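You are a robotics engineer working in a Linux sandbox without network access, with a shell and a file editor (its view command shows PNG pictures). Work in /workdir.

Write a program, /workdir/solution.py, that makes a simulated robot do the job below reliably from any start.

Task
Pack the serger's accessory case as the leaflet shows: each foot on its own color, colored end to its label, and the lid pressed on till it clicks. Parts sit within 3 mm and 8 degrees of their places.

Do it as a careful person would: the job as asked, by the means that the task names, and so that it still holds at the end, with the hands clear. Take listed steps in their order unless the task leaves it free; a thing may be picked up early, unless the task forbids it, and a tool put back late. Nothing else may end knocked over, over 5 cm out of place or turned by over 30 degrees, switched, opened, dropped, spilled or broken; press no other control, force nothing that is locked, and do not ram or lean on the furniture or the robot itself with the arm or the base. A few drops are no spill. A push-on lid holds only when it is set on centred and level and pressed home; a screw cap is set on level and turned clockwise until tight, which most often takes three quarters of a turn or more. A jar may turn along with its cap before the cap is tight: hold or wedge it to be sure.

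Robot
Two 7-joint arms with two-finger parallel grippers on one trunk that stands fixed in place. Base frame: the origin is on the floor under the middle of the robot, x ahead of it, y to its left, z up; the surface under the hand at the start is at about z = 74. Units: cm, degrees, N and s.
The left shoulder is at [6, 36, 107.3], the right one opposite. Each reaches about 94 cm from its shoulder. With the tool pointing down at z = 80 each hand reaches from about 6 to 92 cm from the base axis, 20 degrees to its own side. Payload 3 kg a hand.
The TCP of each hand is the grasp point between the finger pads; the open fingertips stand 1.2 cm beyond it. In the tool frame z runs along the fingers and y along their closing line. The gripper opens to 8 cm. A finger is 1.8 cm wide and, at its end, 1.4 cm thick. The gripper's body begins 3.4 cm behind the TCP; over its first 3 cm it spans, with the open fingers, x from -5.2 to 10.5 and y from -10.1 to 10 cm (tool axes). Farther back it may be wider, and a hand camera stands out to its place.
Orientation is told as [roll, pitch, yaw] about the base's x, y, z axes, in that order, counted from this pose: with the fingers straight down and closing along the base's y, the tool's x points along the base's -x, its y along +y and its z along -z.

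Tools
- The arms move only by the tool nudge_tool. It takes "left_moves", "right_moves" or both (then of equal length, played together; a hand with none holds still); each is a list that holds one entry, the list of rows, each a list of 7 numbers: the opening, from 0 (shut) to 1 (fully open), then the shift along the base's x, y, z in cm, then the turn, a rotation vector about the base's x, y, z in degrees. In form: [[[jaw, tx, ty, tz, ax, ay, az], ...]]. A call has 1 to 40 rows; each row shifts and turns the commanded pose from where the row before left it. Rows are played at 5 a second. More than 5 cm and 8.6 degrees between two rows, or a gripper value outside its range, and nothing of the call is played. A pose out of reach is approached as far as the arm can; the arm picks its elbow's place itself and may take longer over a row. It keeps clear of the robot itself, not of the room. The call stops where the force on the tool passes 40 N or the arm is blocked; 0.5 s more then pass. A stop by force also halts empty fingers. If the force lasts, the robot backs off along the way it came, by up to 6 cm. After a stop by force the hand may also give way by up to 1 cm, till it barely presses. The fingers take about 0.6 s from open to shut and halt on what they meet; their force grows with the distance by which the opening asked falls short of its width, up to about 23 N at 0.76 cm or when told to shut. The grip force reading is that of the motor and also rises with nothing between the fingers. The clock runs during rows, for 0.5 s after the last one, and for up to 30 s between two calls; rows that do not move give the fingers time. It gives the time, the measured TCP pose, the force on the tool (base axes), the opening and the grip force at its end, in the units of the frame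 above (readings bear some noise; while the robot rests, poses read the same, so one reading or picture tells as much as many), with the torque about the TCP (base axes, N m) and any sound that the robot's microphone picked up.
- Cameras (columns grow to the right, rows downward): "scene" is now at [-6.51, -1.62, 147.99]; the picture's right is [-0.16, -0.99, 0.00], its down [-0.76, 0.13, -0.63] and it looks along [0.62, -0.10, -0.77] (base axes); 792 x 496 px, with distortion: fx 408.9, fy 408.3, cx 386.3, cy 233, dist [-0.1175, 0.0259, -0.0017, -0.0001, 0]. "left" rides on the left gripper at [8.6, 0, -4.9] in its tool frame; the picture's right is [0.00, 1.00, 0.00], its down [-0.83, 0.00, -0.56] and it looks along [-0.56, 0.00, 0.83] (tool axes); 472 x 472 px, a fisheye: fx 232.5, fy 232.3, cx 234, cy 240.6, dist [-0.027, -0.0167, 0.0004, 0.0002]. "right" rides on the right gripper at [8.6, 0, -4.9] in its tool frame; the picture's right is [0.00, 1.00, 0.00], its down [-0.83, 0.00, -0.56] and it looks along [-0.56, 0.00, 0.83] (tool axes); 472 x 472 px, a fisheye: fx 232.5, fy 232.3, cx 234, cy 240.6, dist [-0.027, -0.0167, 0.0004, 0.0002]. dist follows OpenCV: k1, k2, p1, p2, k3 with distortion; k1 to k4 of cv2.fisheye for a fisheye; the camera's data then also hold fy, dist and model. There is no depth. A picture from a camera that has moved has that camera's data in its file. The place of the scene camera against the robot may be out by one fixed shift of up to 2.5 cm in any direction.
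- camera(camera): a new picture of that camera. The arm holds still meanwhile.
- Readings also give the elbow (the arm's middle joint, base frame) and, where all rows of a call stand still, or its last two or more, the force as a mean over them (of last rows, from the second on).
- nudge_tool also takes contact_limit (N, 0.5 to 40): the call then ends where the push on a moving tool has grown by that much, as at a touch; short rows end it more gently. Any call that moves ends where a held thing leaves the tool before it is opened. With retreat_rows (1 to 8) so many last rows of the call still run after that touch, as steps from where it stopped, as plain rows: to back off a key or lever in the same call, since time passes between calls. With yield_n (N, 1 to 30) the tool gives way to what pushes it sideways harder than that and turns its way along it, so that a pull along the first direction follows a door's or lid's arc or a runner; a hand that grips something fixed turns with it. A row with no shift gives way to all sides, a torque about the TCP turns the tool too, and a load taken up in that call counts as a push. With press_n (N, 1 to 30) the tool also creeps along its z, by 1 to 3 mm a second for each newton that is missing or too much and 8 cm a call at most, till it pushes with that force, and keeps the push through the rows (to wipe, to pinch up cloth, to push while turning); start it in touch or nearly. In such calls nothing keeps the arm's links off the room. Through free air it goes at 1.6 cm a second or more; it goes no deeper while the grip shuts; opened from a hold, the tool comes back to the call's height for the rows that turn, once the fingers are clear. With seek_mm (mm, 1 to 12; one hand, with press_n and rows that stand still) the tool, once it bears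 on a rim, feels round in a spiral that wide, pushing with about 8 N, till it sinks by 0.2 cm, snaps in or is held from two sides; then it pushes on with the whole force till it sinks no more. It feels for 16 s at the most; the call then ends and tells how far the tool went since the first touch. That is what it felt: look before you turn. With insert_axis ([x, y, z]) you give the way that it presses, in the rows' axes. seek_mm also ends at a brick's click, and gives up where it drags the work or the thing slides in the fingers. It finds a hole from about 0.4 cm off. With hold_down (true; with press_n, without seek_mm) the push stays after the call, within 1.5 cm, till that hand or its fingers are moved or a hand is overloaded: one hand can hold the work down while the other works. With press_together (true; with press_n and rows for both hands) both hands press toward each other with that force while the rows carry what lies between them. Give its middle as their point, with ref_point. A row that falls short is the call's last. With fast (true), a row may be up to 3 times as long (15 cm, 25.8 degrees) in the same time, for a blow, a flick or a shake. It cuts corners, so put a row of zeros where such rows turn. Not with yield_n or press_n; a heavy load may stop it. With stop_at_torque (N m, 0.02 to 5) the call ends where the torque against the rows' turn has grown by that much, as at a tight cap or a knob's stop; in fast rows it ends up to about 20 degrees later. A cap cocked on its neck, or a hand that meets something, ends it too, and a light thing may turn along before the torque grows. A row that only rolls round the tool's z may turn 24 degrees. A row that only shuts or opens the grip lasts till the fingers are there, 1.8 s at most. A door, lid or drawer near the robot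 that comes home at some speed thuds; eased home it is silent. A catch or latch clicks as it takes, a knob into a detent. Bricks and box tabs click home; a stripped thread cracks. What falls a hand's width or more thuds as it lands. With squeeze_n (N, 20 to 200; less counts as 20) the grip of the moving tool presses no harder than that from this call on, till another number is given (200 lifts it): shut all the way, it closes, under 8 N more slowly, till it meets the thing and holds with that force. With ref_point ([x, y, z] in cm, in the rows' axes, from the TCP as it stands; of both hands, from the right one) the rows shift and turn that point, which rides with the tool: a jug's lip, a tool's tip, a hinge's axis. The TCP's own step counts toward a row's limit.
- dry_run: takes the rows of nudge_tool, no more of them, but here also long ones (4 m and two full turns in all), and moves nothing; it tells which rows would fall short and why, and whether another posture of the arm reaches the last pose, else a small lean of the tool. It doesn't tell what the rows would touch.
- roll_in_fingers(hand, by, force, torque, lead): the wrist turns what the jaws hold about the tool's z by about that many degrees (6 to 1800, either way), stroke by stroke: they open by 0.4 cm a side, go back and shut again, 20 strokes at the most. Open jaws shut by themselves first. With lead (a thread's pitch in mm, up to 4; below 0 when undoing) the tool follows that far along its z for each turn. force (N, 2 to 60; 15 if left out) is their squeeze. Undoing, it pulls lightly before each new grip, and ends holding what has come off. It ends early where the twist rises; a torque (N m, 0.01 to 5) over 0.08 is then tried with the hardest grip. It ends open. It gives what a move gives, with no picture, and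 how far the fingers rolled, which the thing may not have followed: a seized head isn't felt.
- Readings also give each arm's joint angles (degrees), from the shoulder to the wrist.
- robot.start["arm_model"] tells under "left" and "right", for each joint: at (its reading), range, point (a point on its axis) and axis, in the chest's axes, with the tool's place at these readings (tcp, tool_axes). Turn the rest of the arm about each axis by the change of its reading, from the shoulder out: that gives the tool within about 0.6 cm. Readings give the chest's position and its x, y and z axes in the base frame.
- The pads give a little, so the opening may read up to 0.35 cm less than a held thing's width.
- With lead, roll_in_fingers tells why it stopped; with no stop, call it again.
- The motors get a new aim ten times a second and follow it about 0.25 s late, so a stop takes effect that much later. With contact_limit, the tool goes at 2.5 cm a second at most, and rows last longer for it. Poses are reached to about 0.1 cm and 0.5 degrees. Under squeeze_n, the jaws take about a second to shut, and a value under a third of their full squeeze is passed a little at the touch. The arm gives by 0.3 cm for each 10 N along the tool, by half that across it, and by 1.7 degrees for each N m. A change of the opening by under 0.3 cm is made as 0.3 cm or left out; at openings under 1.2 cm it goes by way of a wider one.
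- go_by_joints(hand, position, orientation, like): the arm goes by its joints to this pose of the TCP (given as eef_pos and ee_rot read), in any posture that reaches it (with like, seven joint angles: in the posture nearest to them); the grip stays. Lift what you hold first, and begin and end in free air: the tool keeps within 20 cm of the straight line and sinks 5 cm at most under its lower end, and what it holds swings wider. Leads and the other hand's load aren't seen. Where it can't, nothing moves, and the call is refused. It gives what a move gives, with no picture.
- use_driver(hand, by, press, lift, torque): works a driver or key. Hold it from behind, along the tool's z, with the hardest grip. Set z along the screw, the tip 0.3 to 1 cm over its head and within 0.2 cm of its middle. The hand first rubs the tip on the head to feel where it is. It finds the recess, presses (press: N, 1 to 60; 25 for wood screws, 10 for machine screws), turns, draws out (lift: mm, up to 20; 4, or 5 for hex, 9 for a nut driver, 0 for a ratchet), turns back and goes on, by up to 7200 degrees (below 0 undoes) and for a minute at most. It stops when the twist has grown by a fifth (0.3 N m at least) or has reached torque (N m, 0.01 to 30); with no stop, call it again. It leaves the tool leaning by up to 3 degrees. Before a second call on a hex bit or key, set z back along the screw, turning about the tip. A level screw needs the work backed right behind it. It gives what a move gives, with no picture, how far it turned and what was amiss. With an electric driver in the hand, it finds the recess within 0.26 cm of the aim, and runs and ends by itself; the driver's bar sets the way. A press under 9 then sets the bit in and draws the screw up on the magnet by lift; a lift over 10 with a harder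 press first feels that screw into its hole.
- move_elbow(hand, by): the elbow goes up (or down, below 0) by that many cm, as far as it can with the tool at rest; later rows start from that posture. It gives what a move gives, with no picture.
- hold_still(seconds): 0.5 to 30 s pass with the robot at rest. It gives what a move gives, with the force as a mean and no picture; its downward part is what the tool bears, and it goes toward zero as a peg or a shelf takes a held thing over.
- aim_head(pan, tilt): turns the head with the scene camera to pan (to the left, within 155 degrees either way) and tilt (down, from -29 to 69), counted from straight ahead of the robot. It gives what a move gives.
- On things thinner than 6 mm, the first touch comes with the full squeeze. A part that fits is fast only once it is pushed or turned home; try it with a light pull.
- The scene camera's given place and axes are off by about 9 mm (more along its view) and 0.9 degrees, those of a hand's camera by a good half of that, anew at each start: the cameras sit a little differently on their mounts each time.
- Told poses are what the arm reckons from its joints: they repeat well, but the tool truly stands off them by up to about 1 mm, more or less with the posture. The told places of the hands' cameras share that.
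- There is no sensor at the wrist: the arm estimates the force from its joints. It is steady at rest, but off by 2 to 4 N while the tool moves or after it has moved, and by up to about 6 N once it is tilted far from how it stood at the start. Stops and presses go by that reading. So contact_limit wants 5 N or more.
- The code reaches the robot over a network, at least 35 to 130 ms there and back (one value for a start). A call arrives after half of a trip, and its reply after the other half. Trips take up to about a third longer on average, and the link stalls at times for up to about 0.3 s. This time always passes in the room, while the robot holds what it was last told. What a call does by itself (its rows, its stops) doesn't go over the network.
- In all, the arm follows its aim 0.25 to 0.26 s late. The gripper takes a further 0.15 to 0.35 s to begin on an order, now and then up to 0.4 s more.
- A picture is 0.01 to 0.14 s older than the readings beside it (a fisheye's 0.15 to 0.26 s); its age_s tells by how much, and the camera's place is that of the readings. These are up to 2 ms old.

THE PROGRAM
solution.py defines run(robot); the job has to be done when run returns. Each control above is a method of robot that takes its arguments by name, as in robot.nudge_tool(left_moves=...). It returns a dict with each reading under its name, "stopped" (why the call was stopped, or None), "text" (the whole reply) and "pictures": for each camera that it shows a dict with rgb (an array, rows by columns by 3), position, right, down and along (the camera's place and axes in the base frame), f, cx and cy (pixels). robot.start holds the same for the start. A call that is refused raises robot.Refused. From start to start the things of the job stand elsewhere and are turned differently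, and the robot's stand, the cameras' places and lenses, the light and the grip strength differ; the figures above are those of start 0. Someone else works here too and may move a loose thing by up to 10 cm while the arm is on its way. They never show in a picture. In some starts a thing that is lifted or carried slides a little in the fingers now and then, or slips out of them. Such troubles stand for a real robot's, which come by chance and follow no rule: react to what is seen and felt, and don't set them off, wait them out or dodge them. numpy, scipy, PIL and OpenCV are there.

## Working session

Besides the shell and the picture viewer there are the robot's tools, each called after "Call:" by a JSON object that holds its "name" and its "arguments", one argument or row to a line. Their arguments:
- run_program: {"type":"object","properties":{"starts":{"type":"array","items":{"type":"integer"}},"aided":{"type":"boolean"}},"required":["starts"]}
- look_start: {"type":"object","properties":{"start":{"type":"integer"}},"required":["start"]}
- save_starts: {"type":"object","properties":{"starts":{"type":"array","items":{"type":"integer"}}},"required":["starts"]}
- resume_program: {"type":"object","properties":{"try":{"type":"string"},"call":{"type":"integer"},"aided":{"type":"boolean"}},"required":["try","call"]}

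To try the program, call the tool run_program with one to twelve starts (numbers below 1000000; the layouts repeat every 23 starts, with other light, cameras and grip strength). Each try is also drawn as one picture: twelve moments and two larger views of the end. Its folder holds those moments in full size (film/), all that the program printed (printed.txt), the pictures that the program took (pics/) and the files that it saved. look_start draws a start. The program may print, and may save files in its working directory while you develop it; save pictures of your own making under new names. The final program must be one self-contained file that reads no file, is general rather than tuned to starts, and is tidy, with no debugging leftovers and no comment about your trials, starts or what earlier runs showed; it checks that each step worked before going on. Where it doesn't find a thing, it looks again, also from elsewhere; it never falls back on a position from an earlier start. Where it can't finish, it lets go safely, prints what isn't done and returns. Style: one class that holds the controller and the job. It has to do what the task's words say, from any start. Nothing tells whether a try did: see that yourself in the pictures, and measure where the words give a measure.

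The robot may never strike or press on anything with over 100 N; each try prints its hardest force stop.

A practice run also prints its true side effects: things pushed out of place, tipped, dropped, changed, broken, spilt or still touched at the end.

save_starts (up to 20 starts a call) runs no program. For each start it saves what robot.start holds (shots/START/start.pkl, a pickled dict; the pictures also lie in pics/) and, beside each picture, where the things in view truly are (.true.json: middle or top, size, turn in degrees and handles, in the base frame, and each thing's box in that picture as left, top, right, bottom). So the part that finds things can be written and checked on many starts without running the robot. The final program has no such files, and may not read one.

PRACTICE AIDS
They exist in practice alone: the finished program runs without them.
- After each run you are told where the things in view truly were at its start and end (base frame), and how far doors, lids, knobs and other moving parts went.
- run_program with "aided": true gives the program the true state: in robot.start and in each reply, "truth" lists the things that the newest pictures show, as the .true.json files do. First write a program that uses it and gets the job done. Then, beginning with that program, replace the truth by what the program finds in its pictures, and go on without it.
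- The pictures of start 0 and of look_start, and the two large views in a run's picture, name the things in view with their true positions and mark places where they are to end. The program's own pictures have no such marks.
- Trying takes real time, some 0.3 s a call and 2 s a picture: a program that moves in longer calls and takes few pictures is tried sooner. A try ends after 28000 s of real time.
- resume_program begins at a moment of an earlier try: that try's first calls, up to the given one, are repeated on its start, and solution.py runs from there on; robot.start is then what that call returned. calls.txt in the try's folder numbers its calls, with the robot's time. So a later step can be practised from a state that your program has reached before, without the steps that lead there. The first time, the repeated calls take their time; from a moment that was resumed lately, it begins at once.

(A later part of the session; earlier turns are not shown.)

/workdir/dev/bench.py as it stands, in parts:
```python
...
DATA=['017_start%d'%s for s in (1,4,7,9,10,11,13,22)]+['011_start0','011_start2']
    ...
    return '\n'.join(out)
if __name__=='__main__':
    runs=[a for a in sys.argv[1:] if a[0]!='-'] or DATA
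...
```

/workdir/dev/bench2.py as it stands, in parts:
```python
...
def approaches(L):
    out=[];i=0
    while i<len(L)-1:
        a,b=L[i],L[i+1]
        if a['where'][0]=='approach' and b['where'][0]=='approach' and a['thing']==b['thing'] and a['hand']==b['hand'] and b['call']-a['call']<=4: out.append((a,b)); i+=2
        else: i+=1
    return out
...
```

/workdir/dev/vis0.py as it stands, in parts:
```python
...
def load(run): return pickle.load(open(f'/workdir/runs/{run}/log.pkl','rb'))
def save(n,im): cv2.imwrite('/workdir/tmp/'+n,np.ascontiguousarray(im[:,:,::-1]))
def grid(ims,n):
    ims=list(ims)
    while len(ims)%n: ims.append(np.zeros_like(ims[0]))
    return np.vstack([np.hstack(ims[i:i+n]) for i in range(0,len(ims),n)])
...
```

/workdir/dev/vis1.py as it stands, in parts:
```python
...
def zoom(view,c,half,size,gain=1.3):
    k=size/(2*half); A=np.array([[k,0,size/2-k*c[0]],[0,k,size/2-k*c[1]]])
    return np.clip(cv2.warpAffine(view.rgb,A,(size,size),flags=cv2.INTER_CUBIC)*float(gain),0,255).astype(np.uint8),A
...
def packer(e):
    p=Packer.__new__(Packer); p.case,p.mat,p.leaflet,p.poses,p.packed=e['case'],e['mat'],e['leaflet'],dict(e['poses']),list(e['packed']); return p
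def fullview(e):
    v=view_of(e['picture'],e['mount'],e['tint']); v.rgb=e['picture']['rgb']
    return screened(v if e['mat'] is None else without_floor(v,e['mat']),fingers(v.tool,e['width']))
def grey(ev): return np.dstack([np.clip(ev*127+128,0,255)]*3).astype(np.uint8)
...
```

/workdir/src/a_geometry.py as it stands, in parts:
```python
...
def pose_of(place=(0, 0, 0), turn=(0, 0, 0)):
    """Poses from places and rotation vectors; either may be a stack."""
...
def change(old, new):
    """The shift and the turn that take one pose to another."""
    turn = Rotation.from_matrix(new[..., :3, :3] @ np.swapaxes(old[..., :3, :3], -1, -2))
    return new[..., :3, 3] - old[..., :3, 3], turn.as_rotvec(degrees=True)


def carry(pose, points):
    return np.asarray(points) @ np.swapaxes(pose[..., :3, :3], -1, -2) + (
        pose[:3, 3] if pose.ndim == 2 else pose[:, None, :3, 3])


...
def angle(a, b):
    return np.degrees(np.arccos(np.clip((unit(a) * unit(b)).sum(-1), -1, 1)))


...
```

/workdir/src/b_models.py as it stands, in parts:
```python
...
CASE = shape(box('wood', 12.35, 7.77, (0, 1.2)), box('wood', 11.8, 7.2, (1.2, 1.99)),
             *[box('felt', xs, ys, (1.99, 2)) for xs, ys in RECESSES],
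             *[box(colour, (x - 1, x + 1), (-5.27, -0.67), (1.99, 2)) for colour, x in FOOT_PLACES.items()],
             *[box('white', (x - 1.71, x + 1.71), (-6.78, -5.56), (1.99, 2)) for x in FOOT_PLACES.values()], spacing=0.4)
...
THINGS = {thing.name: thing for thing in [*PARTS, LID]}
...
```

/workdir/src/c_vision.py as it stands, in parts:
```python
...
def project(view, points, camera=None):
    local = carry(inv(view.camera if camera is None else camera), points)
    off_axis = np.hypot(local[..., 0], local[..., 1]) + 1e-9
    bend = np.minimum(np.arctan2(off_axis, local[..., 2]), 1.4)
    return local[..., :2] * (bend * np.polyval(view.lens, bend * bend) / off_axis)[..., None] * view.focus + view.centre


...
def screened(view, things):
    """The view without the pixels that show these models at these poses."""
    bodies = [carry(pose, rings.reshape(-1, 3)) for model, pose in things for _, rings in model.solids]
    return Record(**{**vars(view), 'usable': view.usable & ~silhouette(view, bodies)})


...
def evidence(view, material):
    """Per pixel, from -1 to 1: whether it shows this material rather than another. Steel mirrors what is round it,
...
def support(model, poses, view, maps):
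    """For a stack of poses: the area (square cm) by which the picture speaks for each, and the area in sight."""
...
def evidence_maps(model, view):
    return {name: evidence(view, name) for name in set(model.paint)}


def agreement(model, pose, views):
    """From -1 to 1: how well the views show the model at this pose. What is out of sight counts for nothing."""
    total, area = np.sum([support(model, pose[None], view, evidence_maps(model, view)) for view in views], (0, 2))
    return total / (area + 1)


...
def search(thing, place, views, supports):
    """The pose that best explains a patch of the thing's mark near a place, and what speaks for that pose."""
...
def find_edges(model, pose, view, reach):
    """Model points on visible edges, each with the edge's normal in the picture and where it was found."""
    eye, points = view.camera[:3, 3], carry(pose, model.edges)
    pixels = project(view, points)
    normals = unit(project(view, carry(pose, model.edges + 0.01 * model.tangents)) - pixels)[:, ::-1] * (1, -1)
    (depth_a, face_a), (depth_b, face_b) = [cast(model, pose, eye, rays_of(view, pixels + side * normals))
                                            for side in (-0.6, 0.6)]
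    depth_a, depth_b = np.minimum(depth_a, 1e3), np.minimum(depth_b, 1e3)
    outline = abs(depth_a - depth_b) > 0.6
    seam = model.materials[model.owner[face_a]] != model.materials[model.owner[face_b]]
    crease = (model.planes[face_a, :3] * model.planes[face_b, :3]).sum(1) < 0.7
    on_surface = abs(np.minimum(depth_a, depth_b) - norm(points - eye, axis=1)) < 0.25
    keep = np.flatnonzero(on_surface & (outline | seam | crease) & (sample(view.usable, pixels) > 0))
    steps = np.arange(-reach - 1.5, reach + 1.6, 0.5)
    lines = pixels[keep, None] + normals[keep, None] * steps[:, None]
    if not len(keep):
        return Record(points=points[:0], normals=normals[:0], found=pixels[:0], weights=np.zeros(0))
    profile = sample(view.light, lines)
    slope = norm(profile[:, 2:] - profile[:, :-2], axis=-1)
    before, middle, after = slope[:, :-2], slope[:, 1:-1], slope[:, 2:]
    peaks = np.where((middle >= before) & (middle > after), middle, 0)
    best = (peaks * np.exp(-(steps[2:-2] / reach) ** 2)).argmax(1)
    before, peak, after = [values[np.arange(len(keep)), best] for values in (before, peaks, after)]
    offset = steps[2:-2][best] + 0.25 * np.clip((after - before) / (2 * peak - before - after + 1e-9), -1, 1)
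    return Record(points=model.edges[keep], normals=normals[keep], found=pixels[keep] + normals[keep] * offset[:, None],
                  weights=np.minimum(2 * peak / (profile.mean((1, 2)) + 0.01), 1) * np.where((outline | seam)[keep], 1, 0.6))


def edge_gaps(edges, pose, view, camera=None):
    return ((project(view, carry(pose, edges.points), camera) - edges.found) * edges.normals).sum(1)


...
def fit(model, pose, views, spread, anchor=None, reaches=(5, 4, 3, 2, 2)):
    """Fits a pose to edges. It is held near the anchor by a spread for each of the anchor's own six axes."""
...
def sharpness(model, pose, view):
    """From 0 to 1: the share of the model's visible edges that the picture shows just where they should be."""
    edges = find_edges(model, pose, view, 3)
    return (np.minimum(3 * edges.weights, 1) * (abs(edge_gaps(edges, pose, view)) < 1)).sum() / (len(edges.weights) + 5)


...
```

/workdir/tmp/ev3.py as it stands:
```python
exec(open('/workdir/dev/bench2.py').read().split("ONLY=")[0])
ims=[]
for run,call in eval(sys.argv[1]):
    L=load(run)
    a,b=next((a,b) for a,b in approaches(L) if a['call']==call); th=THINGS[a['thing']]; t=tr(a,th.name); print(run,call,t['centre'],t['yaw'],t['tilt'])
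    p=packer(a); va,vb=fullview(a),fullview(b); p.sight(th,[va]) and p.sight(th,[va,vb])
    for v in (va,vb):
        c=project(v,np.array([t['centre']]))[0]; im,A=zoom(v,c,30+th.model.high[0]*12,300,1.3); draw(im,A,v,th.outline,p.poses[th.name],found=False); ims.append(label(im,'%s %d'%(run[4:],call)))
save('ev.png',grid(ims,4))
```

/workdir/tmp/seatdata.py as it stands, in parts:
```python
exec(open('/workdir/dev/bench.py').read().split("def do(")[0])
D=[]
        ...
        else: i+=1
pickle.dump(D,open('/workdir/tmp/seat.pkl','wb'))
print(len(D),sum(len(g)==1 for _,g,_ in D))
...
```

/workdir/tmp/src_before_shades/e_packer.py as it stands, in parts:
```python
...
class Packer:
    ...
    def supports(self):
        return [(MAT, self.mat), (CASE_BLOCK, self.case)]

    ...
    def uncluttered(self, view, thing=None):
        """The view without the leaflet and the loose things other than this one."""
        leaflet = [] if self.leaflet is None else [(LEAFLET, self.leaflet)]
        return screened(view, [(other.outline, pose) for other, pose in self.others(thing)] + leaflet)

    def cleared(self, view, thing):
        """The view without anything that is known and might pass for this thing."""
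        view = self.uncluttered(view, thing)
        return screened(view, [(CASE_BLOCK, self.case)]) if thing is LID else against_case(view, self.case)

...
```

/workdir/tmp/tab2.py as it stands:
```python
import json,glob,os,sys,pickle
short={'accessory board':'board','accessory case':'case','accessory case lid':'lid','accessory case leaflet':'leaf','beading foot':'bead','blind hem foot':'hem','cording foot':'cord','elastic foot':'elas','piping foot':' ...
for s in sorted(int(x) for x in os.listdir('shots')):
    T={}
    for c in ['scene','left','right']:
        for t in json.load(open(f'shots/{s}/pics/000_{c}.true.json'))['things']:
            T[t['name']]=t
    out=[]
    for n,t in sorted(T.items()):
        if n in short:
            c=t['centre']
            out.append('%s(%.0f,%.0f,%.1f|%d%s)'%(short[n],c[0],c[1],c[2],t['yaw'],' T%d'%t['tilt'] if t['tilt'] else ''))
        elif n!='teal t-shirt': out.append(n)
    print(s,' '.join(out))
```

```bash
cd /workdir && cat > tmp/seat1.py <<'EOF'
exec(open('/workdir/dev/bench.py').read().split("def do(")[0])
D=pickle.load(open('/workdir/tmp/seat.pkl','rb'))
def crown(model,z=.55):
    k=model.edges[:,2]>z; return Record(**{**vars(model),'edges':model.edges[k],'tangents':model.tangents[k]})
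def aligned(g):
    th=THINGS[g[0]['thing']]; p=packer(g[0]); seat=p.case@th.seat; out=[]
    for e in g:
        v=fullview(e); b=screened(p.uncluttered(v,th),[(th.outline,seat)])
        case=fit(CASE,p.case,[b],(0.5,0.5,0.2,1,1,3),reaches=(7,5,3,2,2))
        out.append(Record(**{**vars(v),'camera':p.case@inv(case)@v.camera}))
    return th,p,seat,out
def score(m,pose,views):
    s=n=0
    for v in views:
        e=find_edges(m,pose,v,3); s+=(np.minimum(2*e.weights,1)*np.exp(-(edge_gaps(e,pose,v)/.8)**2)).sum(); n+=len(e.weights)
    return s/(n+5)
def do(item):
    run,g,x=item; th,p,seat,views=aligned(g); m=crown(th.model); L=th.model.high[0]
    pit=np.degrees(.25/L)
    starts=[np.eye(4)]+[pose_of((s*.35,0,.25),Y*-s*pit) for s in (1,-1)]+[pose_of((s*.45,0,.5)) for s in (1,-1)]+[pose_of((0,s*.3,.3),X*s*20) for s in (1,-1)]
    res=[]
    for s in starts:
        P=fit(m,seat@s,views,(.2,.2,.15,5,3,3),reaches=(4,3,2,2)); res.append((score(m,P,views),P))
    sc,P=max(res,key=lambda r:r[0]); rel=inv(seat)@P
    top=np.array([(a*L,b*th.model.high[1],th.model.high[2]) for a in(-1,1) for b in(-1,1)])
    d=carry(rel,top)-top
    good=x[3]==0 and abs(x[0][2])<.2
    return good,run[4:],g[0]['call'],th.name,sc,res[0][0],d.mean(0),np.r_[change(np.eye(4),rel)][3:],d[:,2].max(),norm(d,axis=1).max(),agreement(th.model,seat,views),x
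if __name__=='__main__':
    with Pool(2) as p: R=p.map(do,D)
    for r in sorted(R,key=lambda r:(r[0],r[3])): print('%d %-7s %4d %-15s sc %.2f/%.2f d %s turn %s lift %.2f max %.2f agr %.2f'%(*r[:6],r[6].round(2),r[7].round(0),*r[8:11]),'' if r[0] else '| %s t%d'%(r[11][0].round(1),r[11][3]))
EOF
export OMP_NUM_THREADS=1; time python3 tmp/seat1.py
```

```text
0 start1   514 beading foot    sc 0.50/0.34 d [ 0.08 -0.16  0.32] turn [21. -0.  0.] lift 0.65 max 0.68 agr 0.16 | [ 0.  -0.2 -0.2] t22
0 start7   444 beading foot    sc 0.54/0.29 d [-0.29  0.04  0.46] turn [1. 8. 0.] lift 0.78 max 0.83 agr -0.11 | [ 0.4 -0.1 -0.2] t7
0 start9   740 beading foot    sc 0.43/0.34 d [-0.03 -0.18  0.33] turn [21. -1.  1.] lift 0.67 max 0.71 agr 0.12 | [ 0.1 -0.2 -0.2] t22
0 start10  623 beading foot    sc 0.58/0.48 d [-0.15  0.01  0.41] turn [ 2.  8. -0.] lift 0.74 max 0.75 agr 0.06 | [ 0.3 -0.1 -0.2] t7
0 start7   223 blind hem foot  sc 0.39/0.29 d [-0.64 -0.01  0.62] turn [1. 1. 0.] lift 0.66 max 0.92 agr 0.01 | [ 0.7  0.2 -0.4] t0
0 start7   261 blind hem foot  sc 0.57/0.37 d [-0.38 -0.06  0.39] turn [2. 7. 0.] lift 0.70 max 0.79 agr 0.09 | [ 0.5  0.  -0.2] t8
0 start9   134 blind hem foot  sc 0.55/0.39 d [0.16 0.02 0.31] turn [ 7. -7. -0.] lift 0.66 max 0.68 agr 0.15 | [-0.2  0.  -0.2] t7
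0 start11  205 blind hem foot  sc 0.61/0.39 d [-0.15 -0.05  0.37] turn [1. 7. 1.] lift 0.64 max 0.67 agr 0.16 | [ 0.3  0.1 -0.2] t7
0 start10  293 cording foot    sc 0.47/0.34 d [-0.02 -0.15  0.29] turn [27. -1.  1.] lift 0.74 max 0.77 agr 0.08 | [ 0.  -0.3 -0.3] t25
0 start13  195 cording foot    sc 0.35/0.32 d [0.24 0.01 0.46] turn [-6.  2.  1.] lift 0.62 max 0.67 agr 0.06 | [-0.1  0.4 -0.3] t26
0 start7   147 elastic foot    sc 0.56/0.34 d [-0.32 -0.04  0.38] turn [1. 7. 0.] lift 0.66 max 0.73 agr 0.20 | [ 0.4 -0.  -0.3] t7
0 start7   185 elastic foot    sc 0.55/0.35 d [-0.38 -0.03  0.38] turn [ 1.  6. -1.] lift 0.62 max 0.72 agr 0.17 | [ 0.5 -0.  -0.3] t7
0 start10  102 elastic foot    sc 0.54/0.46 d [-0.02 -0.13  0.28] turn [21. -2.  0.] lift 0.67 max 0.70 agr 0.23 | [ 0.  -0.2 -0.3] t23
0 start11  108 elastic foot    sc 0.44/0.34 d [ 0.41 -0.02  0.52] turn [ 2. -2. -1.] lift 0.61 max 0.75 agr 0.09 | [-0.6 -0.  -0.3] t8
0 start13  102 elastic foot    sc 0.48/0.33 d [-0.48 -0.05  0.36] turn [ 0.  5. -0.] lift 0.57 max 0.73 agr 0.14 | [ 0.6 -0.  -0.3] t8
0 start1   954 looper brush    sc 0.37/0.37 d [0.04 0.15 0.21] turn [-3. -0. -0.] lift 0.30 max 0.32 agr 0.43 | [-0.   0.1 -0.4] t43
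0 start4   730 looper brush    sc 0.64/0.64 d [0.37 0.05 0.2 ] turn [-0. -2. -0.] lift 0.35 max 0.51 agr 0.30 | [-0.4 -0.  -0.3] t2
0 start9  1256 looper brush    sc 0.56/0.39 d [-0.17 -0.14  0.56] turn [3. 1. 0.] lift 0.67 max 0.71 agr 0.25 | [ 0.3  0.1 -0.6] t0
0 start4   353 needle case     sc 0.72/0.51 d [-0.38 -0.08  0.28] turn [ 2.  6. -0.] lift 0.59 max 0.70 agr 0.35 | [ 0.4  0.1 -0.3] t6
0 start4   388 needle case     sc 0.62/0.62 d [ 0.02 -0.04  0.07] turn [ 5.  0. -0.] lift 0.16 max 0.17 agr 0.40 | [-0.1  0.  -0.1] t90
0 start4   478 needle case     sc 0.59/0.59 d [0.06 0.06 0.08] turn [ 4. -0. -0.] lift 0.16 max 0.17 agr 0.39 | [-0.1 -0.  -0.1] t90
0 start1   776 needle inserter sc 0.49/0.24 d [-0.35 -0.03  0.59] turn [ 1.  1. -0.] lift 0.65 max 0.73 agr 0.24 | [ 0.4  0.  -0.5] t0
0 start11  702 needle inserter sc 0.41/0.20 d [-0.02  0.26  0.32] turn [-22.   1.  -3.] lift 0.77 max 0.94 agr 0.48 | [ 0.   0.  -0.3] t24
0 start13  547 needle inserter sc 0.38/0.25 d [-0.02 -0.21  0.34] turn [18.  1.  3.] lift 0.74 max 0.86 agr 0.29 | [ 0.  -0.1 -0.3] t160
0 start22  489 needle inserter sc 0.46/0.27 d [-0.57 -0.01  0.59] turn [-0.  2.  1.] lift 0.69 max 0.90 agr 0.15 | [ 0.6  0.  -0.5] t0
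0 start7   644 oil bottle      sc 0.54/0.32 d [0.22 0.03 0.39] turn [-1. -7.  0.] lift 0.84 max 0.87 agr 0.27 | [-0.3 -0.1 -0.3] t7
0 start1    95 piping foot     sc 0.49/0.48 d [0.21 0.06 0.27] turn [-4. -4. -0.] lift 0.50 max 0.54 agr 0.14 | [-0.2 -0.1 -0.3] t7
0 start1   356 ruffle foot     sc 0.50/0.43 d [0.17 0.07 0.36] turn [-1. -6. -0.] lift 0.61 max 0.63 agr 0.07 | [-0.1 -0.  -0.2] t7
0 start22  186 ruffle foot     sc 0.41/0.27 d [ 0.25 -0.    0.23] turn [-2. -5.  2.] lift 0.43 max 0.51 agr -0.00 | [-0.3 -0.  -0.3] t7
0 start9   921 thimble         sc 0.42/0.42 d [0.09 0.15 0.2 ] turn [-3. 15.  1.] lift 0.49 max 0.53 agr 0.24 | [-0.1 -0.1  0. ] t79
0 start9   963 thimble         sc 0.34/0.30 d [-0.45 -0.03  0.24] turn [  1. -16.   0.] lift 0.53 max 0.72 agr 0.13 | [ 0.5 -0.  -0.1] t76
0 start9  1002 thimble         sc 0.43/0.40 d [0.29 0.15 0.28] turn [-3. 16.  0.] lift 0.59 max 0.69 agr 0.32 | [-0.4 -0.1  0. ] t76
1 start4   228 beading foot    sc 0.52/0.52 d [ 0.09 -0.07  0.21] turn [ 3.  2. -0.] lift 0.32 max 0.33 agr 0.09 
1 start11  578 beading foot    sc 0.56/0.56 d [-0.01 -0.05  0.16] turn [ 2.  1. -0.] lift 0.22 max 0.22 agr 0.21 
1 start13  402 beading foot    sc 0.57/0.56 d [-0.01  0.    0.15] turn [ 1.  2. -1.] lift 0.24 max 0.24 agr 0.16 
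1 start22  382 beading foot    sc 0.53/0.53 d [ 0.01 -0.04  0.14] turn [1. 1. 0.] lift 0.19 max 0.20 agr 0.16 
1 start1   294 blind hem foot  sc 0.57/0.48 d [ 0.08 -0.02  0.1 ] turn [ 1. -1. -0.] lift 0.15 max 0.17 agr 0.25 
1 start4   146 blind hem foot  sc 0.59/0.59 d [-0.05 -0.06  0.1 ] turn [ 1. -1.  0.] lift 0.16 max 0.18 agr 0.11 
1 start10  255 blind hem foot  sc 0.52/0.49 d [-0.02  0.03  0.12] turn [ 4. -2.  0.] lift 0.25 max 0.26 agr 0.11 
1 start13  164 blind hem foot  sc 0.52/0.52 d [ 0.01 -0.05  0.05] turn [ 0.  4. -0.] lift 0.20 max 0.20 agr 0.18 
1 start22  140 blind hem foot  sc 0.54/0.49 d [ 0.05 -0.04  0.1 ] turn [ 2. -2.  0.] lift 0.21 max 0.22 agr 0.11 
1 start1   317 cording foot    sc 0.54/0.53 d [0.02 0.04 0.13] turn [ 1. -1. -0.] lift 0.19 max 0.20 agr 0.28 
1 start4   169 cording foot    sc 0.59/0.59 d [-0.03  0.04 -0.02] turn [ 1. -0. -0.] lift 0.01 max 0.07 agr 0.36 
1 start7   368 cording foot    sc 0.56/0.56 d [-0.06 -0.05  0.14] turn [ 3.  0. -0.] lift 0.19 max 0.20 agr 0.27 
1 start11  401 cording foot    sc 0.51/0.48 d [-0.01  0.01  0.19] turn [2. 0. 0.] lift 0.23 max 0.23 agr 0.22 
1 start22  163 cording foot    sc 0.52/0.44 d [ 0.05 -0.04  0.15] turn [ 1.  1. -1.] lift 0.22 max 0.23 agr 0.17 
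1 start1   264 elastic foot    sc 0.50/0.50 d [-0.05  0.    0.11] turn [-1.  1.  0.] lift 0.15 max 0.16 agr 0.31 
1 start4   117 elastic foot    sc 0.49/0.49 d [ 0.01 -0.06  0.14] turn [ 2. -0.  0.] lift 0.18 max 0.18 agr 0.27 
1 start9   111 elastic foot    sc 0.51/0.51 d [-0.06  0.02  0.13] turn [ 1. -2.  1.] lift 0.20 max 0.22 agr 0.32 
1 start13  141 elastic foot    sc 0.52/0.52 d [0.03 0.01 0.12] turn [ 1. -0.  0.] lift 0.16 max 0.16 agr 0.17 
1 start22  102 elastic foot    sc 0.48/0.48 d [-0.06 -0.04  0.07] turn [-2. -2.  1.] lift 0.17 max 0.17 agr 0.34 
1 start1   992 looper brush    sc 0.48/0.48 d [ 0.12 -0.02  0.03] turn [-2.  2.  0.] lift 0.22 max 0.26 agr 0.42 
1 start4   786 looper brush    sc 0.52/0.50 d [-0.05  0.05  0.12] turn [ 3. -0. -0.] lift 0.18 max 0.20 agr 0.32 
1 start7   885 looper brush    sc 0.59/0.52 d [-0.03  0.04  0.15] turn [-1. -0.  0.] lift 0.17 max 0.18 agr 0.02 
1 start9  1321 looper brush    sc 0.50/0.47 d [ 0.07 -0.03 -0.04] turn [15.  0.  0.] lift 0.21 max 0.30 agr 0.21 
1 start10  931 looper brush    sc 0.58/0.58 d [0.05 0.03 0.04] turn [1. 1. 0.] lift 0.10 max 0.11 agr 0.40 
1 start11  886 looper brush    sc 0.50/0.50 d [-0.   -0.07  0.08] turn [4. 0. 1.] lift 0.15 max 0.21 agr 0.18 
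1 start13  680 looper brush    sc 0.51/0.50 d [0.01 0.   0.08] turn [-0.  1. -0.] lift 0.15 max 0.15 agr 0.28 
1 start22  665 looper brush    sc 0.55/0.54 d [0.08 0.08 0.1 ] turn [ 3. -0.  0.] lift 0.16 max 0.20 agr 0.30 
1 start1   715 needle case     sc 0.73/0.73 d [-0.06  0.03 -0.03] turn [-1.  0. -0.] lift 0.00 max 0.09 agr 0.61 
1 start7   621 needle case     sc 0.71/0.71 d [ 0.07 -0.11 -0.01] turn [ 1. -0. -1.] lift 0.02 max 0.16 agr 0.55 
1 start9  1094 needle case     sc 0.70/0.70 d [0.03 0.05 0.  ] turn [-1.  1. -0.] lift 0.05 max 0.08 agr 0.42 
1 start10  843 needle case     sc 0.73/0.73 d [-0.06 -0.02  0.  ] turn [ 0. -0. -0.] lift 0.02 max 0.07 agr 0.62 
1 start11  630 needle case     sc 0.75/0.75 d [ 0.02 -0.06 -0.01] turn [ 1. -0. -1.] lift 0.02 max 0.11 agr 0.62 
1 start13  458 needle case     sc 0.70/0.69 d [-0.01 -0.01 -0.01] turn [ 2. -1. -1.] lift 0.05 max 0.09 agr 0.59 
1 start22  428 needle case     sc 0.75/0.75 d [ 0.05  0.01 -0.02] turn [ 2. -1.  0.] lift 0.04 max 0.09 agr 0.63 
1 start9  1216 needle inserter sc 0.61/0.61 d [-0.05 -0.05  0.09] turn [ 1.  1. -0.] lift 0.18 max 0.18 agr 0.30 
1 start10  907 needle inserter sc 0.51/0.51 d [-0.04  0.04  0.04] turn [-2.  1.  0.] lift 0.14 max 0.15 agr 0.22 
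1 start1   738 oil bottle      sc 0.61/0.61 d [-0.05 -0.01  0.05] turn [-1. -0. -0.] lift 0.10 max 0.12 agr 0.45 
1 start4   518 oil bottle      sc 0.64/0.64 d [-0.01  0.01  0.05] turn [ 3. -1. -0.] lift 0.14 max 0.14 agr 0.50 
1 start7   683 oil bottle      sc 0.58/0.58 d [0.03 0.03 0.  ] turn [-2.  0. -0.] lift 0.04 max 0.06 agr 0.55 
1 start9  1118 oil bottle      sc 0.53/0.53 d [ 0.03 -0.02  0.02] turn [-3. -1.  0.] lift 0.12 max 0.12 agr 0.50 
1 start10  866 oil bottle      sc 0.62/0.62 d [-0.    0.03  0.04] turn [-1.  0.  0.] lift 0.07 max 0.07 agr 0.52 
1 start11  653 oil bottle      sc 0.55/0.55 d [0.03 0.01 0.02] turn [-1. -0. -0.] lift 0.06 max 0.07 agr 0.53 
1 start13  481 oil bottle      sc 0.56/0.56 d [-0.06 -0.04  0.06] turn [-1. -0.  0.] lift 0.09 max 0.11 agr 0.51 
1 start22  451 oil bottle      sc 0.54/0.54 d [ 0.01 -0.02  0.02] turn [ 3. -0.  0.] lift 0.08 max 0.08 agr 0.45 
1 start4    91 piping foot     sc 0.50/0.42 d [-0.1  -0.07  0.13] turn [2. 1. 0.] lift 0.20 max 0.24 agr 0.20 
1 start7    78 piping foot     sc 0.45/0.45 d [-0.05  0.05  0.06] turn [-4.  0. -1.] lift 0.13 max 0.17 agr 0.28 
1 start9    88 piping foot     sc 0.48/0.48 d [-0.01  0.04  0.15] turn [ 0.  1. -0.] lift 0.19 max 0.19 agr 0.02 
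1 start10   79 piping foot     sc 0.52/0.52 d [-0.02 -0.06  0.09] turn [ 4.  0. -1.] lift 0.16 max 0.17 agr 0.16 
1 start11   85 piping foot     sc 0.52/0.46 d [ 0.06 -0.03  0.15] turn [ 1. -1. -0.] lift 0.19 max 0.20 agr 0.08 
1 start13   79 piping foot     sc 0.47/0.47 d [-0.03 -0.03  0.08] turn [ 1. -1.  1.] lift 0.14 max 0.15 agr 0.23 
1 start22   79 piping foot     sc 0.48/0.41 d [ 0.04 -0.08  0.1 ] turn [ 3. -1.  0.] lift 0.20 max 0.21 agr 0.17 
1 start4   190 ruffle foot     sc 0.43/0.43 d [-0.02 -0.04  0.1 ] turn [1. 1. 1.] lift 0.16 max 0.19 agr 0.10 
1 start7   406 ruffle foot     sc 0.48/0.48 d [ 0.04 -0.05  0.15] turn [ 2.  2. -0.] lift 0.25 max 0.25 agr 0.14 
1 start9   717 ruffle foot     sc 0.44/0.44 d [-0.03 -0.    0.12] turn [ 0. -0. -1.] lift 0.13 max 0.14 agr 0.32 
1 start13  364 ruffle foot     sc 0.55/0.55 d [-0.04 -0.05  0.1 ] turn [ 2. -0.  0.] lift 0.14 max 0.15 agr 0.22 
1 start1   692 thimble         sc 0.60/0.60 d [-0.01 -0.07  0.02] turn [1. 0. 0.] lift 0.03 max 0.08 agr 0.34 
1 start4   312 thimble         sc 0.65/0.65 d [-0.05  0.07  0.05] turn [-2. -0.  1.] lift 0.09 max 0.13 agr 0.44 
1 start7   597 thimble         sc 0.55/0.55 d [0.   0.   0.01] turn [-0.  0. -0.] lift 0.01 max 0.01 agr 0.39 
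1 start10  801 thimble         sc 0.51/0.50 d [ 0.06 -0.3   0.05] turn [20.  0.  0.] lift 0.38 max 0.53 agr 0.19 
1 start11  601 thimble         sc 0.65/0.63 d [0.19 0.08 0.01] turn [-1. 15. -0.] lift 0.27 max 0.36 agr 0.32 
1 start13  425 thimble         sc 0.63/0.63 d [0.18 0.01 0.02] turn [-0. 15.  0.] lift 0.28 max 0.35 agr 0.42 
1 start22  405 thimble         sc 0.68/0.68 d [-0.04 -0.06 -0.01] turn [-1. -1.  0.] lift 0.01 max 0.08 agr 0.35 
real	0m20.647s
user	0m38.022s
sys	0m1.235s
```

```bash
cd /workdir && python3 tmp/ev3.py "[('017_start4',370),('017_start4',408),('017_start4',460),('017_start10',822),('017_start13',529),('017_start1',743)]"; grep -h "pick width" runs/017_start*/trace.txt | awk '{print $6}' | tr '/' ' ' | awk '{a[$2]=a[$2]" "$1} END{for(k in a) print k":"a[k]}' | sort; grep -n "pick width\|^--\|slipped\|held thing" runs/017_start4/trace.txt | cut -c1-150 | sed -n 14,50p
```

```text
017_start4 370 [54.7, 1.8, 74.8] 87.0 90
017_start4 408 [51.7, 0.1, 74.8] -20.0 90
017_start4 460 [51.8, -0.2, 74.8] 80.0 90
017_start10 822 [48.8, 11.9, 74.7] 90.0 0
017_start13 529 [78.1, 31.7, 75.6] 10.0 180
017_start1 743 [80.0, 19.7, 75.6] -67.0 0
0.46: 1.13
1.15: 1.12
1.18: 1.13 1.09 1.60 1.09 1.13 1.12 1.10 1.12 1.12 1.12 1.10 1.13 1.13
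1.20: 1.09 1.09 1.09 1.13 1.12 1.10 1.12 1.12 1.13
1.44: 1.12 1.14 1.12
1.52: 1.52 1.50 1.52 1.51 1.54 1.51 1.43 1.43 1.43 1.43 1.51 1.54
1.78: 1.72 1.72 1.72 1.68 1.72 1.72 1.72 1.72 1.70 1.70 1.70 1.73 1.73 1.70 1.73 1.73 1.73 1.75 1.73 1.15 1.13 1.15 1.13 1.70 1.73 1.72 1.72 1.72 1.72 1.72 1.73 1.72 1.72 1.74 1.74 1.74 1.74 1.74 1.74 1.74 1.74 1.72 1.72 1.74 1.72 1.74 1.72 1.71 1.71 1.71 1.71 1.71 1.71 1.71 1.71 1.68 1.71 1.71 1.71 1.73 1.73 1.73 1.73 1.73
1.90: 1.64 1.60 1.61 1.63 1.61 1.74 1.64 1.72 1.64 1.62 1.75 1.75 1.77 1.75 1.75 2.44 2.32
2.30: 2.30 2.31 2.32 2.31 2.35 2.34 2.29 2.32 2.29 2.32
4.36: 4.33 4.23 4.32 4.29 4.12 4.26
5.70: 5.75 5.75 5.80
6.63: 6.63
90:-- beading foot failures 0
96: 203   356s l pick width 1.74/1.78 (0.0s)
99:-- beading foot failures 0
105: 218   378s l pick width 1.72/1.78 (0.0s)
111:-- thimble failures 0
117: 241   416s l pick width 1.74/1.90 (0.0s)
119:-- thimble failures 0
125: 258   445s r pick width 1.64/1.90 (0.0s)
126:      ! 259 stopped in row 10 (right hand): the held thing left the tool; the commanded pose is now the measured one None []
127: 259   447s r TROUBLE in travel: it slipped from the fingers
128:-- thimble failures 1
136:-- thimble failures 2
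142: 280   475s r pick width 1.72/1.90 (0.0s)
144:-- thimble failures 2
150: 296   498s r pick width 1.64/1.90 (0.0s)
158:-- needle case failures 0
164: 326   551s l pick width 5.75/5.70 (0.0s)
166:-- needle case failures 0
172: 343   579s r pick width 1.51/1.52 (0.0s)
179:-- needle case failures 0
185: 366   611s r pick width 5.80/5.70 (0.0s)
186:      ! 367 stopped in row 24 (right hand): the held thing left the tool; the commanded pose is now the measured one None []
187: 367   617s r TROUBLE in travel: it slipped from the fingers
188:-- needle case failures 1
194: 378   632s r pick width 1.43/1.52 (0.0s)
200:-- needle case failures 1
206: 401   667s r pick width 1.43/1.52 (0.0s)
209:-- needle case failures 1
215: 416   688s r pick width 1.43/1.52 (0.0s)
230:-- needle case failures 2
236: 468   756s r pick width 1.43/1.52 (0.0s)
242:-- oil bottle failures 0
248: 492   800s l pick width 6.63/6.63 (0.0s)
250:-- oil bottle failures 0
256: 508   825s l pick width 2.34/2.30 (0.0s)
262:-- needle inserter failures 0
271:-- needle inserter failures 1
```

View /workdir/tmp/ev.png

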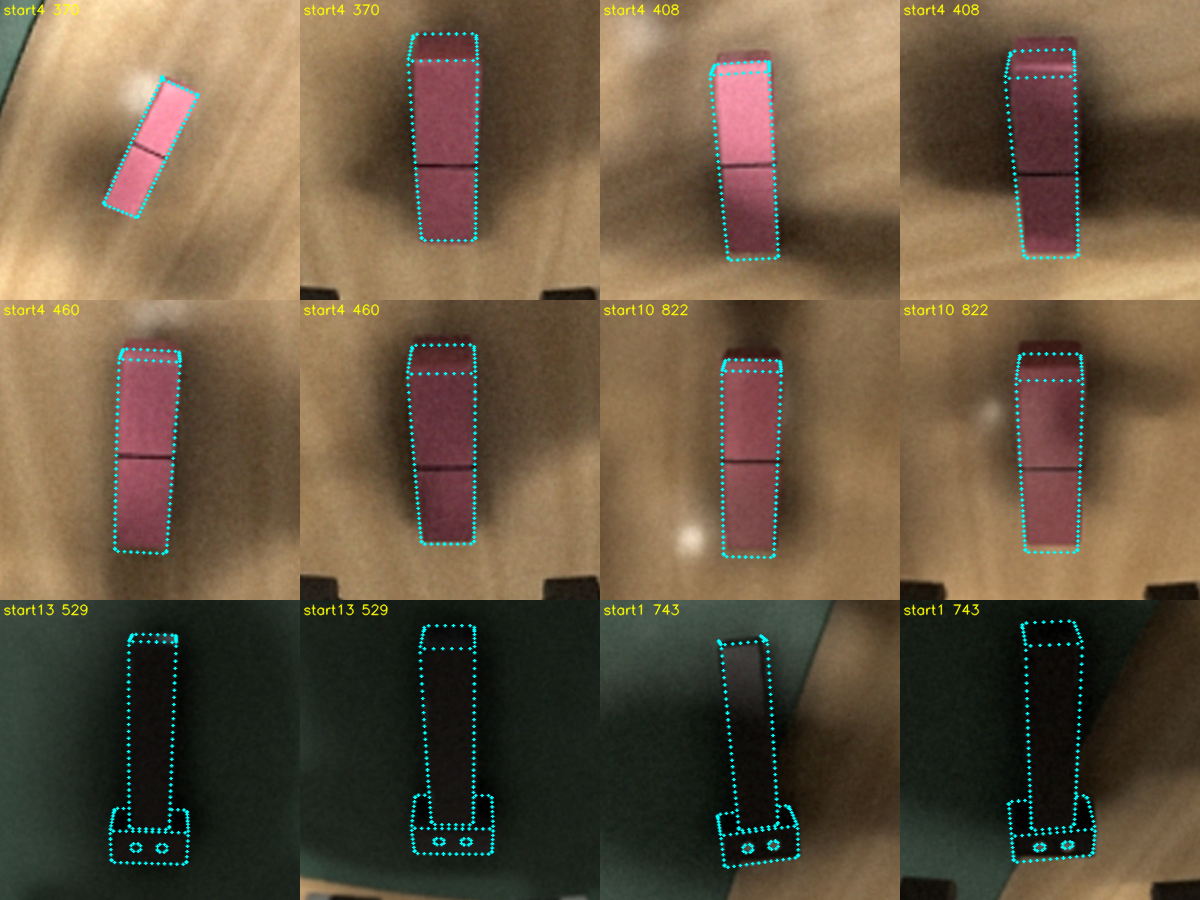

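```bash
cd /workdir && python3 tmp/tab2.py | cut -c1-200 | head -30; cat > tmp/th.py <<'EOF'
exec(open('/workdir/dev/bench2.py').read().split("ONLY=")[0])
def do(run):
    L=load(run); out=[]
    for a,b in approaches(L):
        th=THINGS[a['thing']]
        if th.name!=sys.argv[1]: continue
        t=tr(a,th.name); p=packer(a); vs=[p.cleared(fullview(e),th) for e in (a,b)]; line=''
        mark=np.array(t['centre'])
        for views in (vs[:1],vs):
            for roll in [0]+eval(sys.argv[2]):
                w,P=search(Record(**{**vars(th),'rests':[(roll,0)]}),mark,views,p.supports()); line+=' %d: %.2f/%.2f'%(roll,w,np.mean([sharpness(th.model,P,v) for v in views]))
            line+=' |'
        out.append('%s %d tilt %d%s'%(run[4:],a['call'],t['tilt'],line))
    return '\n'.join(out)
with Pool(2) as p: print('\n'.join(p.map(do,DATA[:8])))
EOF
export OMP_NUM_THREADS=1; python3 tmp/th.py thimble "[90]"
```

```text
0 board(66,-9,74.4|-90) case(61,-9,75.9|-90) lid(59,-34,77.7|161) bead(56,36,74.8|85) hem(68,17,75.6|135) cord(54,20,75.7|-150) elas(55,27,75.6|8) brush(76,-13,75.6|-86) ncase(72,-4,75.6|-79) ins(83,1
1 board(66,-9,74.4|-90) case(61,-11,75.9|101) leaf(94,-18,87.3|-92) lid(66,-36,77.7|0) bead(63,21,75.7|53) hem(37,13,74.7|-46) cord(56,6,75.7|-105) elas(79,30,75.2|-43 T15) brush(78,-11,75.6|-95) ncas
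2 board(66,5,74.4|-91) case(61,5,75.9|-91) leaf(94,4,87.3|-88) lid(60,-22,77.7|-35) bead(53,40,75.7|-12) hem(52,33,75.6|88) cord(48,50,74.8|-73) elas(66,51,74.7|131) brush(81,-5,75.6|-86) ncase(76,11,
3 board(66,-4,74.4|-90) case(61,-4,75.9|-90) leaf(94,-9,87.3|-91) lid(70,-37,77.7|7) bead(66,21,75.7|-23) hem(71,18,75.6|-27) cord(87,23,74.8|-64) elas(86,34,74.7|-22) brush(76,-13,75.6|83) ncase(76,6
4 board(76,-10,74.4|-91) case(71,-10,75.9|-91) lid(76,-39,77.7|25) bead(93,24,75.3|-112 T15) hem(85,24,75.6|-48) cord(74,16,75.7|-32) elas(83,32,74.7|156) brush(84,-19,75.6|83) ncase(86,0,75.6|-96) in
5 board(66,-4,74.4|-89) case(63,-8,75.9|-95) leaf(94,-4,87.3|-89) lid(68,-32,77.7|179) bead(64,30,75.7|39) hem(57,34,75.4|-147 T20) cord(82,24,75.4|90 T17) elas(45,23,74.7|-82) brush(70,12,75.6|-179) 
6 board(66,1,74.4|-90) case(61,-3,75.9|-3) lid(74,-26,77.7|-92 T1) bead(68,34,75.7|126) hem(45,10,74.7|-26) cord(56,18,75.7|-62) elas(66,27,75.6|-161) brush(78,-1,75.6|-69) ncase(70,11,75.6|83) ins(88
7 board(71,-4,74.4|-90) case(66,-4,75.9|-90) lid(71,-28,77.7|14) bead(69,34,75.7|-2) hem(82,33,75.6|111) cord(70,26,75.7|-41) elas(56,25,75.5|-54 T23) brush(81,-10,75.6|-139) ncase(78,6,75.6|135) ins(
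8 board(66,1,74.4|-88) case(61,1,75.9|-88) leaf(94,-3,87.3|-89) lid(60,-26,77.7|80) bead(51,40,75.3|27 T15) hem(62,40,75.3|56 T21) cord(72,31,75.7|87) elas(42,9,74.7|128) brush(78,23,75.6|-130) ncase(
9 board(66,-4,74.4|-90) case(61,-4,75.9|-90) lid(66,-30,77.7|0) bead(77,30,75.7|84) hem(57,18,75.6|-152) cord(91,15,74.8|-119) elas(53,40,74.7|-156) brush(47,6,74.7|51) ncase(72,-4,75.6|97) ins(79,-10
10 board(71,-4,74.4|-90) case(66,-4,75.9|-90) lid(71,-30,77.7|0) bead(61,22,75.7|-62) hem(74,15,75.6|12) cord(83,34,75.7|-74) elas(46,22,74.7|-170) brush(79,-5,75.6|-54) ncase(81,6,75.6|-95) ins(73,38
11 board(66,-4,74.4|-90) case(61,-4,75.9|-90) leaf(94,-9,87.3|-89) lid(58,-32,77.7|108) bead(78,22,75.7|-57) hem(59,20,75.6|167) cord(77,33,75.7|152) elas(68,16,75.6|28) brush(79,-12,75.6|125) ncase(7
12 board(76,1,74.4|-90) case(70,4,75.9|88) lid(79,-28,77.7|81) bead(58,31,74.8|98) hem(62,44,74.7|-10) cord(71,45,74.8|-62) elas(63,21,75.6|124) brush(93,22,74.7|82) ncase(87,10,75.6|27) ins(82,32,75.
13 board(71,1,74.4|-90) case(66,1,75.9|-90) lid(65,-29,77.7|-159) bead(54,29,74.9|175 T90) hem(83,19,75.6|-138) cord(69,19,75.7|79) elas(64,45,74.7|-88) brush(85,9,75.6|100) ncase(81,11,75.6|-95) ins(
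14 board(66,6,74.4|-90) case(61,6,75.9|-90) lid(66,-20,77.7|0) bead(69,23,75.7|-93) hem(73,36,75.6|-94) cord(52,48,74.8|176) elas(46,34,74.7|139) brush(77,-7,75.6|53) ncase(73,9,75.6|1) ins(59,38,75.6
15 board(66,5,74.4|-92) case(61,5,75.9|-92) lid(65,-21,77.7|-2) bead(79,20,75.7|-89) hem(57,33,75.6|-165) cord(50,42,75.3|-130 T15) elas(51,32,75.4|-30 T29) brush(77,-7,75.6|-66) ncase(76,15,75.6|-97)
16 board(66,-10,74.4|-90) case(62,-9,75.9|-80) lid(66,-36,77.7|0) bead(48,30,74.8|29) hem(82,11,75.2|-69 T15) cord(70,16,75.7|-96) elas(56,27,75.6|27) brush(79,-12,75.6|-92) ncase(76,0,75.6|-95) ins(6
17 board(71,1,74.4|-90) case(66,1,75.9|-90) lid(69,-24,77.7|-176) bead(74,19,75.7|3) hem(60,30,75.6|128) cord(67,16,75.7|-89) elas(80,40,75.3|55 T20) brush(81,-3,75.6|-86) ncase(80,9,75.6|-144) ins(68
18 board(71,6,74.4|-90) case(66,6,75.9|-90) lid(65,-22,77.7|81) bead(76,34,75.7|-132) hem(94,36,74.7|-72) cord(79,22,75.7|-67) elas(57,36,75.6|-152) brush(77,-15,75.6|90) ncase(81,16,75.6|-95) ins(91,
19 board(66,6,74.4|-90) case(61,6,75.9|-90) lid(69,-21,77.7|4) bead(80,22,75.7|-67) hem(49,31,74.9|35 T90) cord(72,24,75.7|-44) elas(62,50,74.7|169) brush(74,-6,75.6|-57) ncase(74,11,75.6|4) ins(81,30
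20 board(66,6,74.4|-90) case(61,6,75.9|-90) leaf(94,-3,87.3|-91) lid(62,-22,77.7|83) bead(80,46,74.8|-71) hem(71,-0,75.6|-2) cord(40,12,74.8|149) elas(64,45,75.3|53 T21) brush(77,-17,75.6|93) ncase(73
21 board(67,-12,74.4|-90) case(62,-12,75.9|-90) lid(58,-40,77.7|-17) bead(60,17,75.7|144) hem(66,6,75.6|174) cord(62,28,75.4|1 T17) elas(50,8,75.2|105 T13) brush(76,-34,75.6|-101) ncase(74,-10,75.6|-1
22 board(66,6,74.4|-90) case(61,6,75.9|-90) lid(52,-22,77.5|88 T4) bead(50,39,75.3|-74 T15) hem(88,29,74.7|135) cord(80,30,75.7|-20) elas(45,10,74.7|-156) brush(78,-7,75.6|51) ncase(76,16,75.6|-95) in
23 board(66,-9,74.4|-90) case(61,-9,75.9|-90) lid(59,-34,77.7|161) bead(56,36,74.8|85) hem(68,17,75.6|135) cord(54,20,75.7|-150) elas(55,27,75.6|8) brush(76,-13,75.6|-86) ncase(72,-4,75.6|-79) ins(83,
24 board(66,-9,74.4|-90) case(61,-11,75.9|101) lid(66,-36,77.7|0) bead(63,21,75.7|53) hem(37,13,74.7|-46) cord(56,6,75.7|-105) elas(79,30,75.2|-43 T15) brush(78,-11,75.6|-95) ncase(76,1,75.6|-95) ins(
25 board(66,5,74.4|-91) case(61,5,75.9|-91) lid(60,-22,77.7|-35) bead(53,40,75.7|-12) hem(52,33,75.6|88) cord(48,50,74.8|-73) elas(66,51,74.7|131) brush(81,-5,75.6|-86) ncase(76,11,75.6|-33) ins(82,30
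start1 674 tilt 0 0: 1.83/0.48 90: 0.73/0.18 | 0: 2.09/0.59 90: 1.47/0.23 |
start4 233 tilt 0 0: 2.28/0.42 90: 1.24/0.21 | 0: 2.17/0.55 90: 1.37/0.34 |
start4 250 tilt 0 0: 2.64/0.38 90: 1.70/0.26 | 0: 2.84/0.44 90: 2.06/0.35 |
start4 262 tilt 0 0: 2.33/0.51 90: 1.12/0.29 | 0: 2.43/0.50 90: 1.48/0.32 |
start4 272 tilt 0 0: 2.56/0.54 90: 1.77/0.31 | 0: 2.72/0.59 90: 2.00/0.32 |
start4 288 tilt 0 0: 2.50/0.51 90: 1.50/0.26 | 0: 2.64/0.46 90: 1.68/0.37 |
start7 579 tilt 0 0: 2.52/0.23 90: 1.58/0.39 | 0: 2.35/0.41 90: 1.72/0.34 |
start9 900 tilt 96 0: 2.56/0.45 90: 2.20/0.48 | 0: 1.80/0.37 90: 1.86/0.51 |
start9 926 tilt 79 0: 3.07/0.39 90: 2.57/0.39 | 0: 2.10/0.32 90: 2.27/0.34 |
start9 942 tilt 96 0: 3.11/0.11 90: 2.47/0.19 | 0: 2.40/0.31 90: 2.08/0.41 |
start9 968 tilt 76 0: 3.42/0.31 90: 2.85/0.54 | 0: 2.39/0.38 90: 2.40/0.52 |
start9 984 tilt 96 0: 3.29/0.27 90: 2.67/0.27 | 0: 3.23/0.35 90: 2.69/0.32 |
start9 1007 tilt 76 0: 2.65/0.28 90: 1.82/0.23 | 0: 2.05/0.28 90: 1.93/0.32 |
start9 1023 tilt 96 0: 2.09/0.29 90: 2.18/0.23 | 0: 2.27/0.30 90: 2.39/0.33 |
start10 783 tilt 0 0: 2.40/0.34 90: 1.55/0.23 | 0: 2.42/0.57 90: 1.68/0.24 |
start11 583 tilt 0 0: 2.16/0.39 90: 1.53/0.34 | 0: 1.77/0.55 90: 1.35/0.23 |
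start13 407 tilt 0 0: 2.00/0.30 90: 1.06/0.18 | 0: 2.08/0.57 90: 1.50/0.30 |
start22 387 tilt 0 0: 2.29/0.79 90: 1.68/0.29 | 0: 2.44/0.65 90: 1.80/0.21 |
```

```bash
cd /workdir && cat > tmp/th2.py <<'EOF'
exec(open('/workdir/dev/bench2.py').read().split("ONLY=")[0])
ims=[]
for run,call in (('017_start9',984),('017_start9',942),('017_start9',1023),('017_start7',579)):
    L=load(run); a,b=next((a,b) for a,b in approaches(L) if a['call']==call); th=THINGS['thimble']; t=tr(a,'thimble'); p=packer(a)
    vs=[p.cleared(fullview(e),th) for e in (a,b)]
    res=[search(Record(**{**vars(th),'rests':[(roll,0)]}),np.array(t['centre']),vs,p.supports()) for roll in (0,90)]
    for v in vs:
        c=project(v,np.array([t['centre']]))[0]; im,A=zoom(v,c,40,300,1.3); ev=cv2.warpAffine(grey(evidence(v,'brass')),A,(300,300))
        for (w,P),col in zip(res,((0,255,255),(255,0,0))):
            hull=cv2.convexHull(project(v,carry(P,th.model.corners)).astype(np.float32)); d=norm(v.camera[:3,3]-carry(P,Z*1.1))
            print(call,'w %.2f'%w,np.ravel(support(th.model,P[None],v,evidence_maps(th.model,v))).round(2),'hull %.2f'%(cv2.contourArea(hull)*(d/232)**2),'tilt %.0f'%angle(P[:3,2],Z))
            for x in (im,ev): cv2.polylines(x,[(np.c_[hull[:,0],np.ones(len(hull))]@A.T).round().astype(np.int32)],True,col,1)
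        ims+=[im,ev]
save('ev.png',grid(ims,4))
EOF
OMP_NUM_THREADS=1 python3 tmp/th2.py
```

```text
984 w 3.23 [3.27 4.03] hull 3.21 tilt 1
984 w 2.69 [2.76 3.87] hull 3.92 tilt 92
984 w 3.23 [3.2  4.29] hull 3.67 tilt 1
984 w 2.69 [2.76 3.9 ] hull 3.92 tilt 92
942 w 2.40 [3.05 3.99] hull 3.16 tilt 4
942 w 2.08 [2.45 3.86] hull 3.91 tilt 91
942 w 2.40 [1.88 4.2 ] hull 3.56 tilt 4
942 w 2.08 [1.78 3.92] hull 3.94 tilt 91
1023 w 2.27 [2.2  4.04] hull 3.22 tilt 17
1023 w 2.39 [2.11 3.74] hull 3.80 tilt 90
1023 w 2.27 [2.86 4.16] hull 3.57 tilt 17
1023 w 2.39 [2.68 3.86] hull 3.93 tilt 90
579 w 2.35 [2.41 3.58] hull 2.95 tilt 6
579 w 1.72 [1.5 3.8] hull 3.89 tilt 88
579 w 2.35 [2.48 4.11] hull 3.45 tilt 6
579 w 1.72 [2.04 3.89] hull 3.95 tilt 88
```

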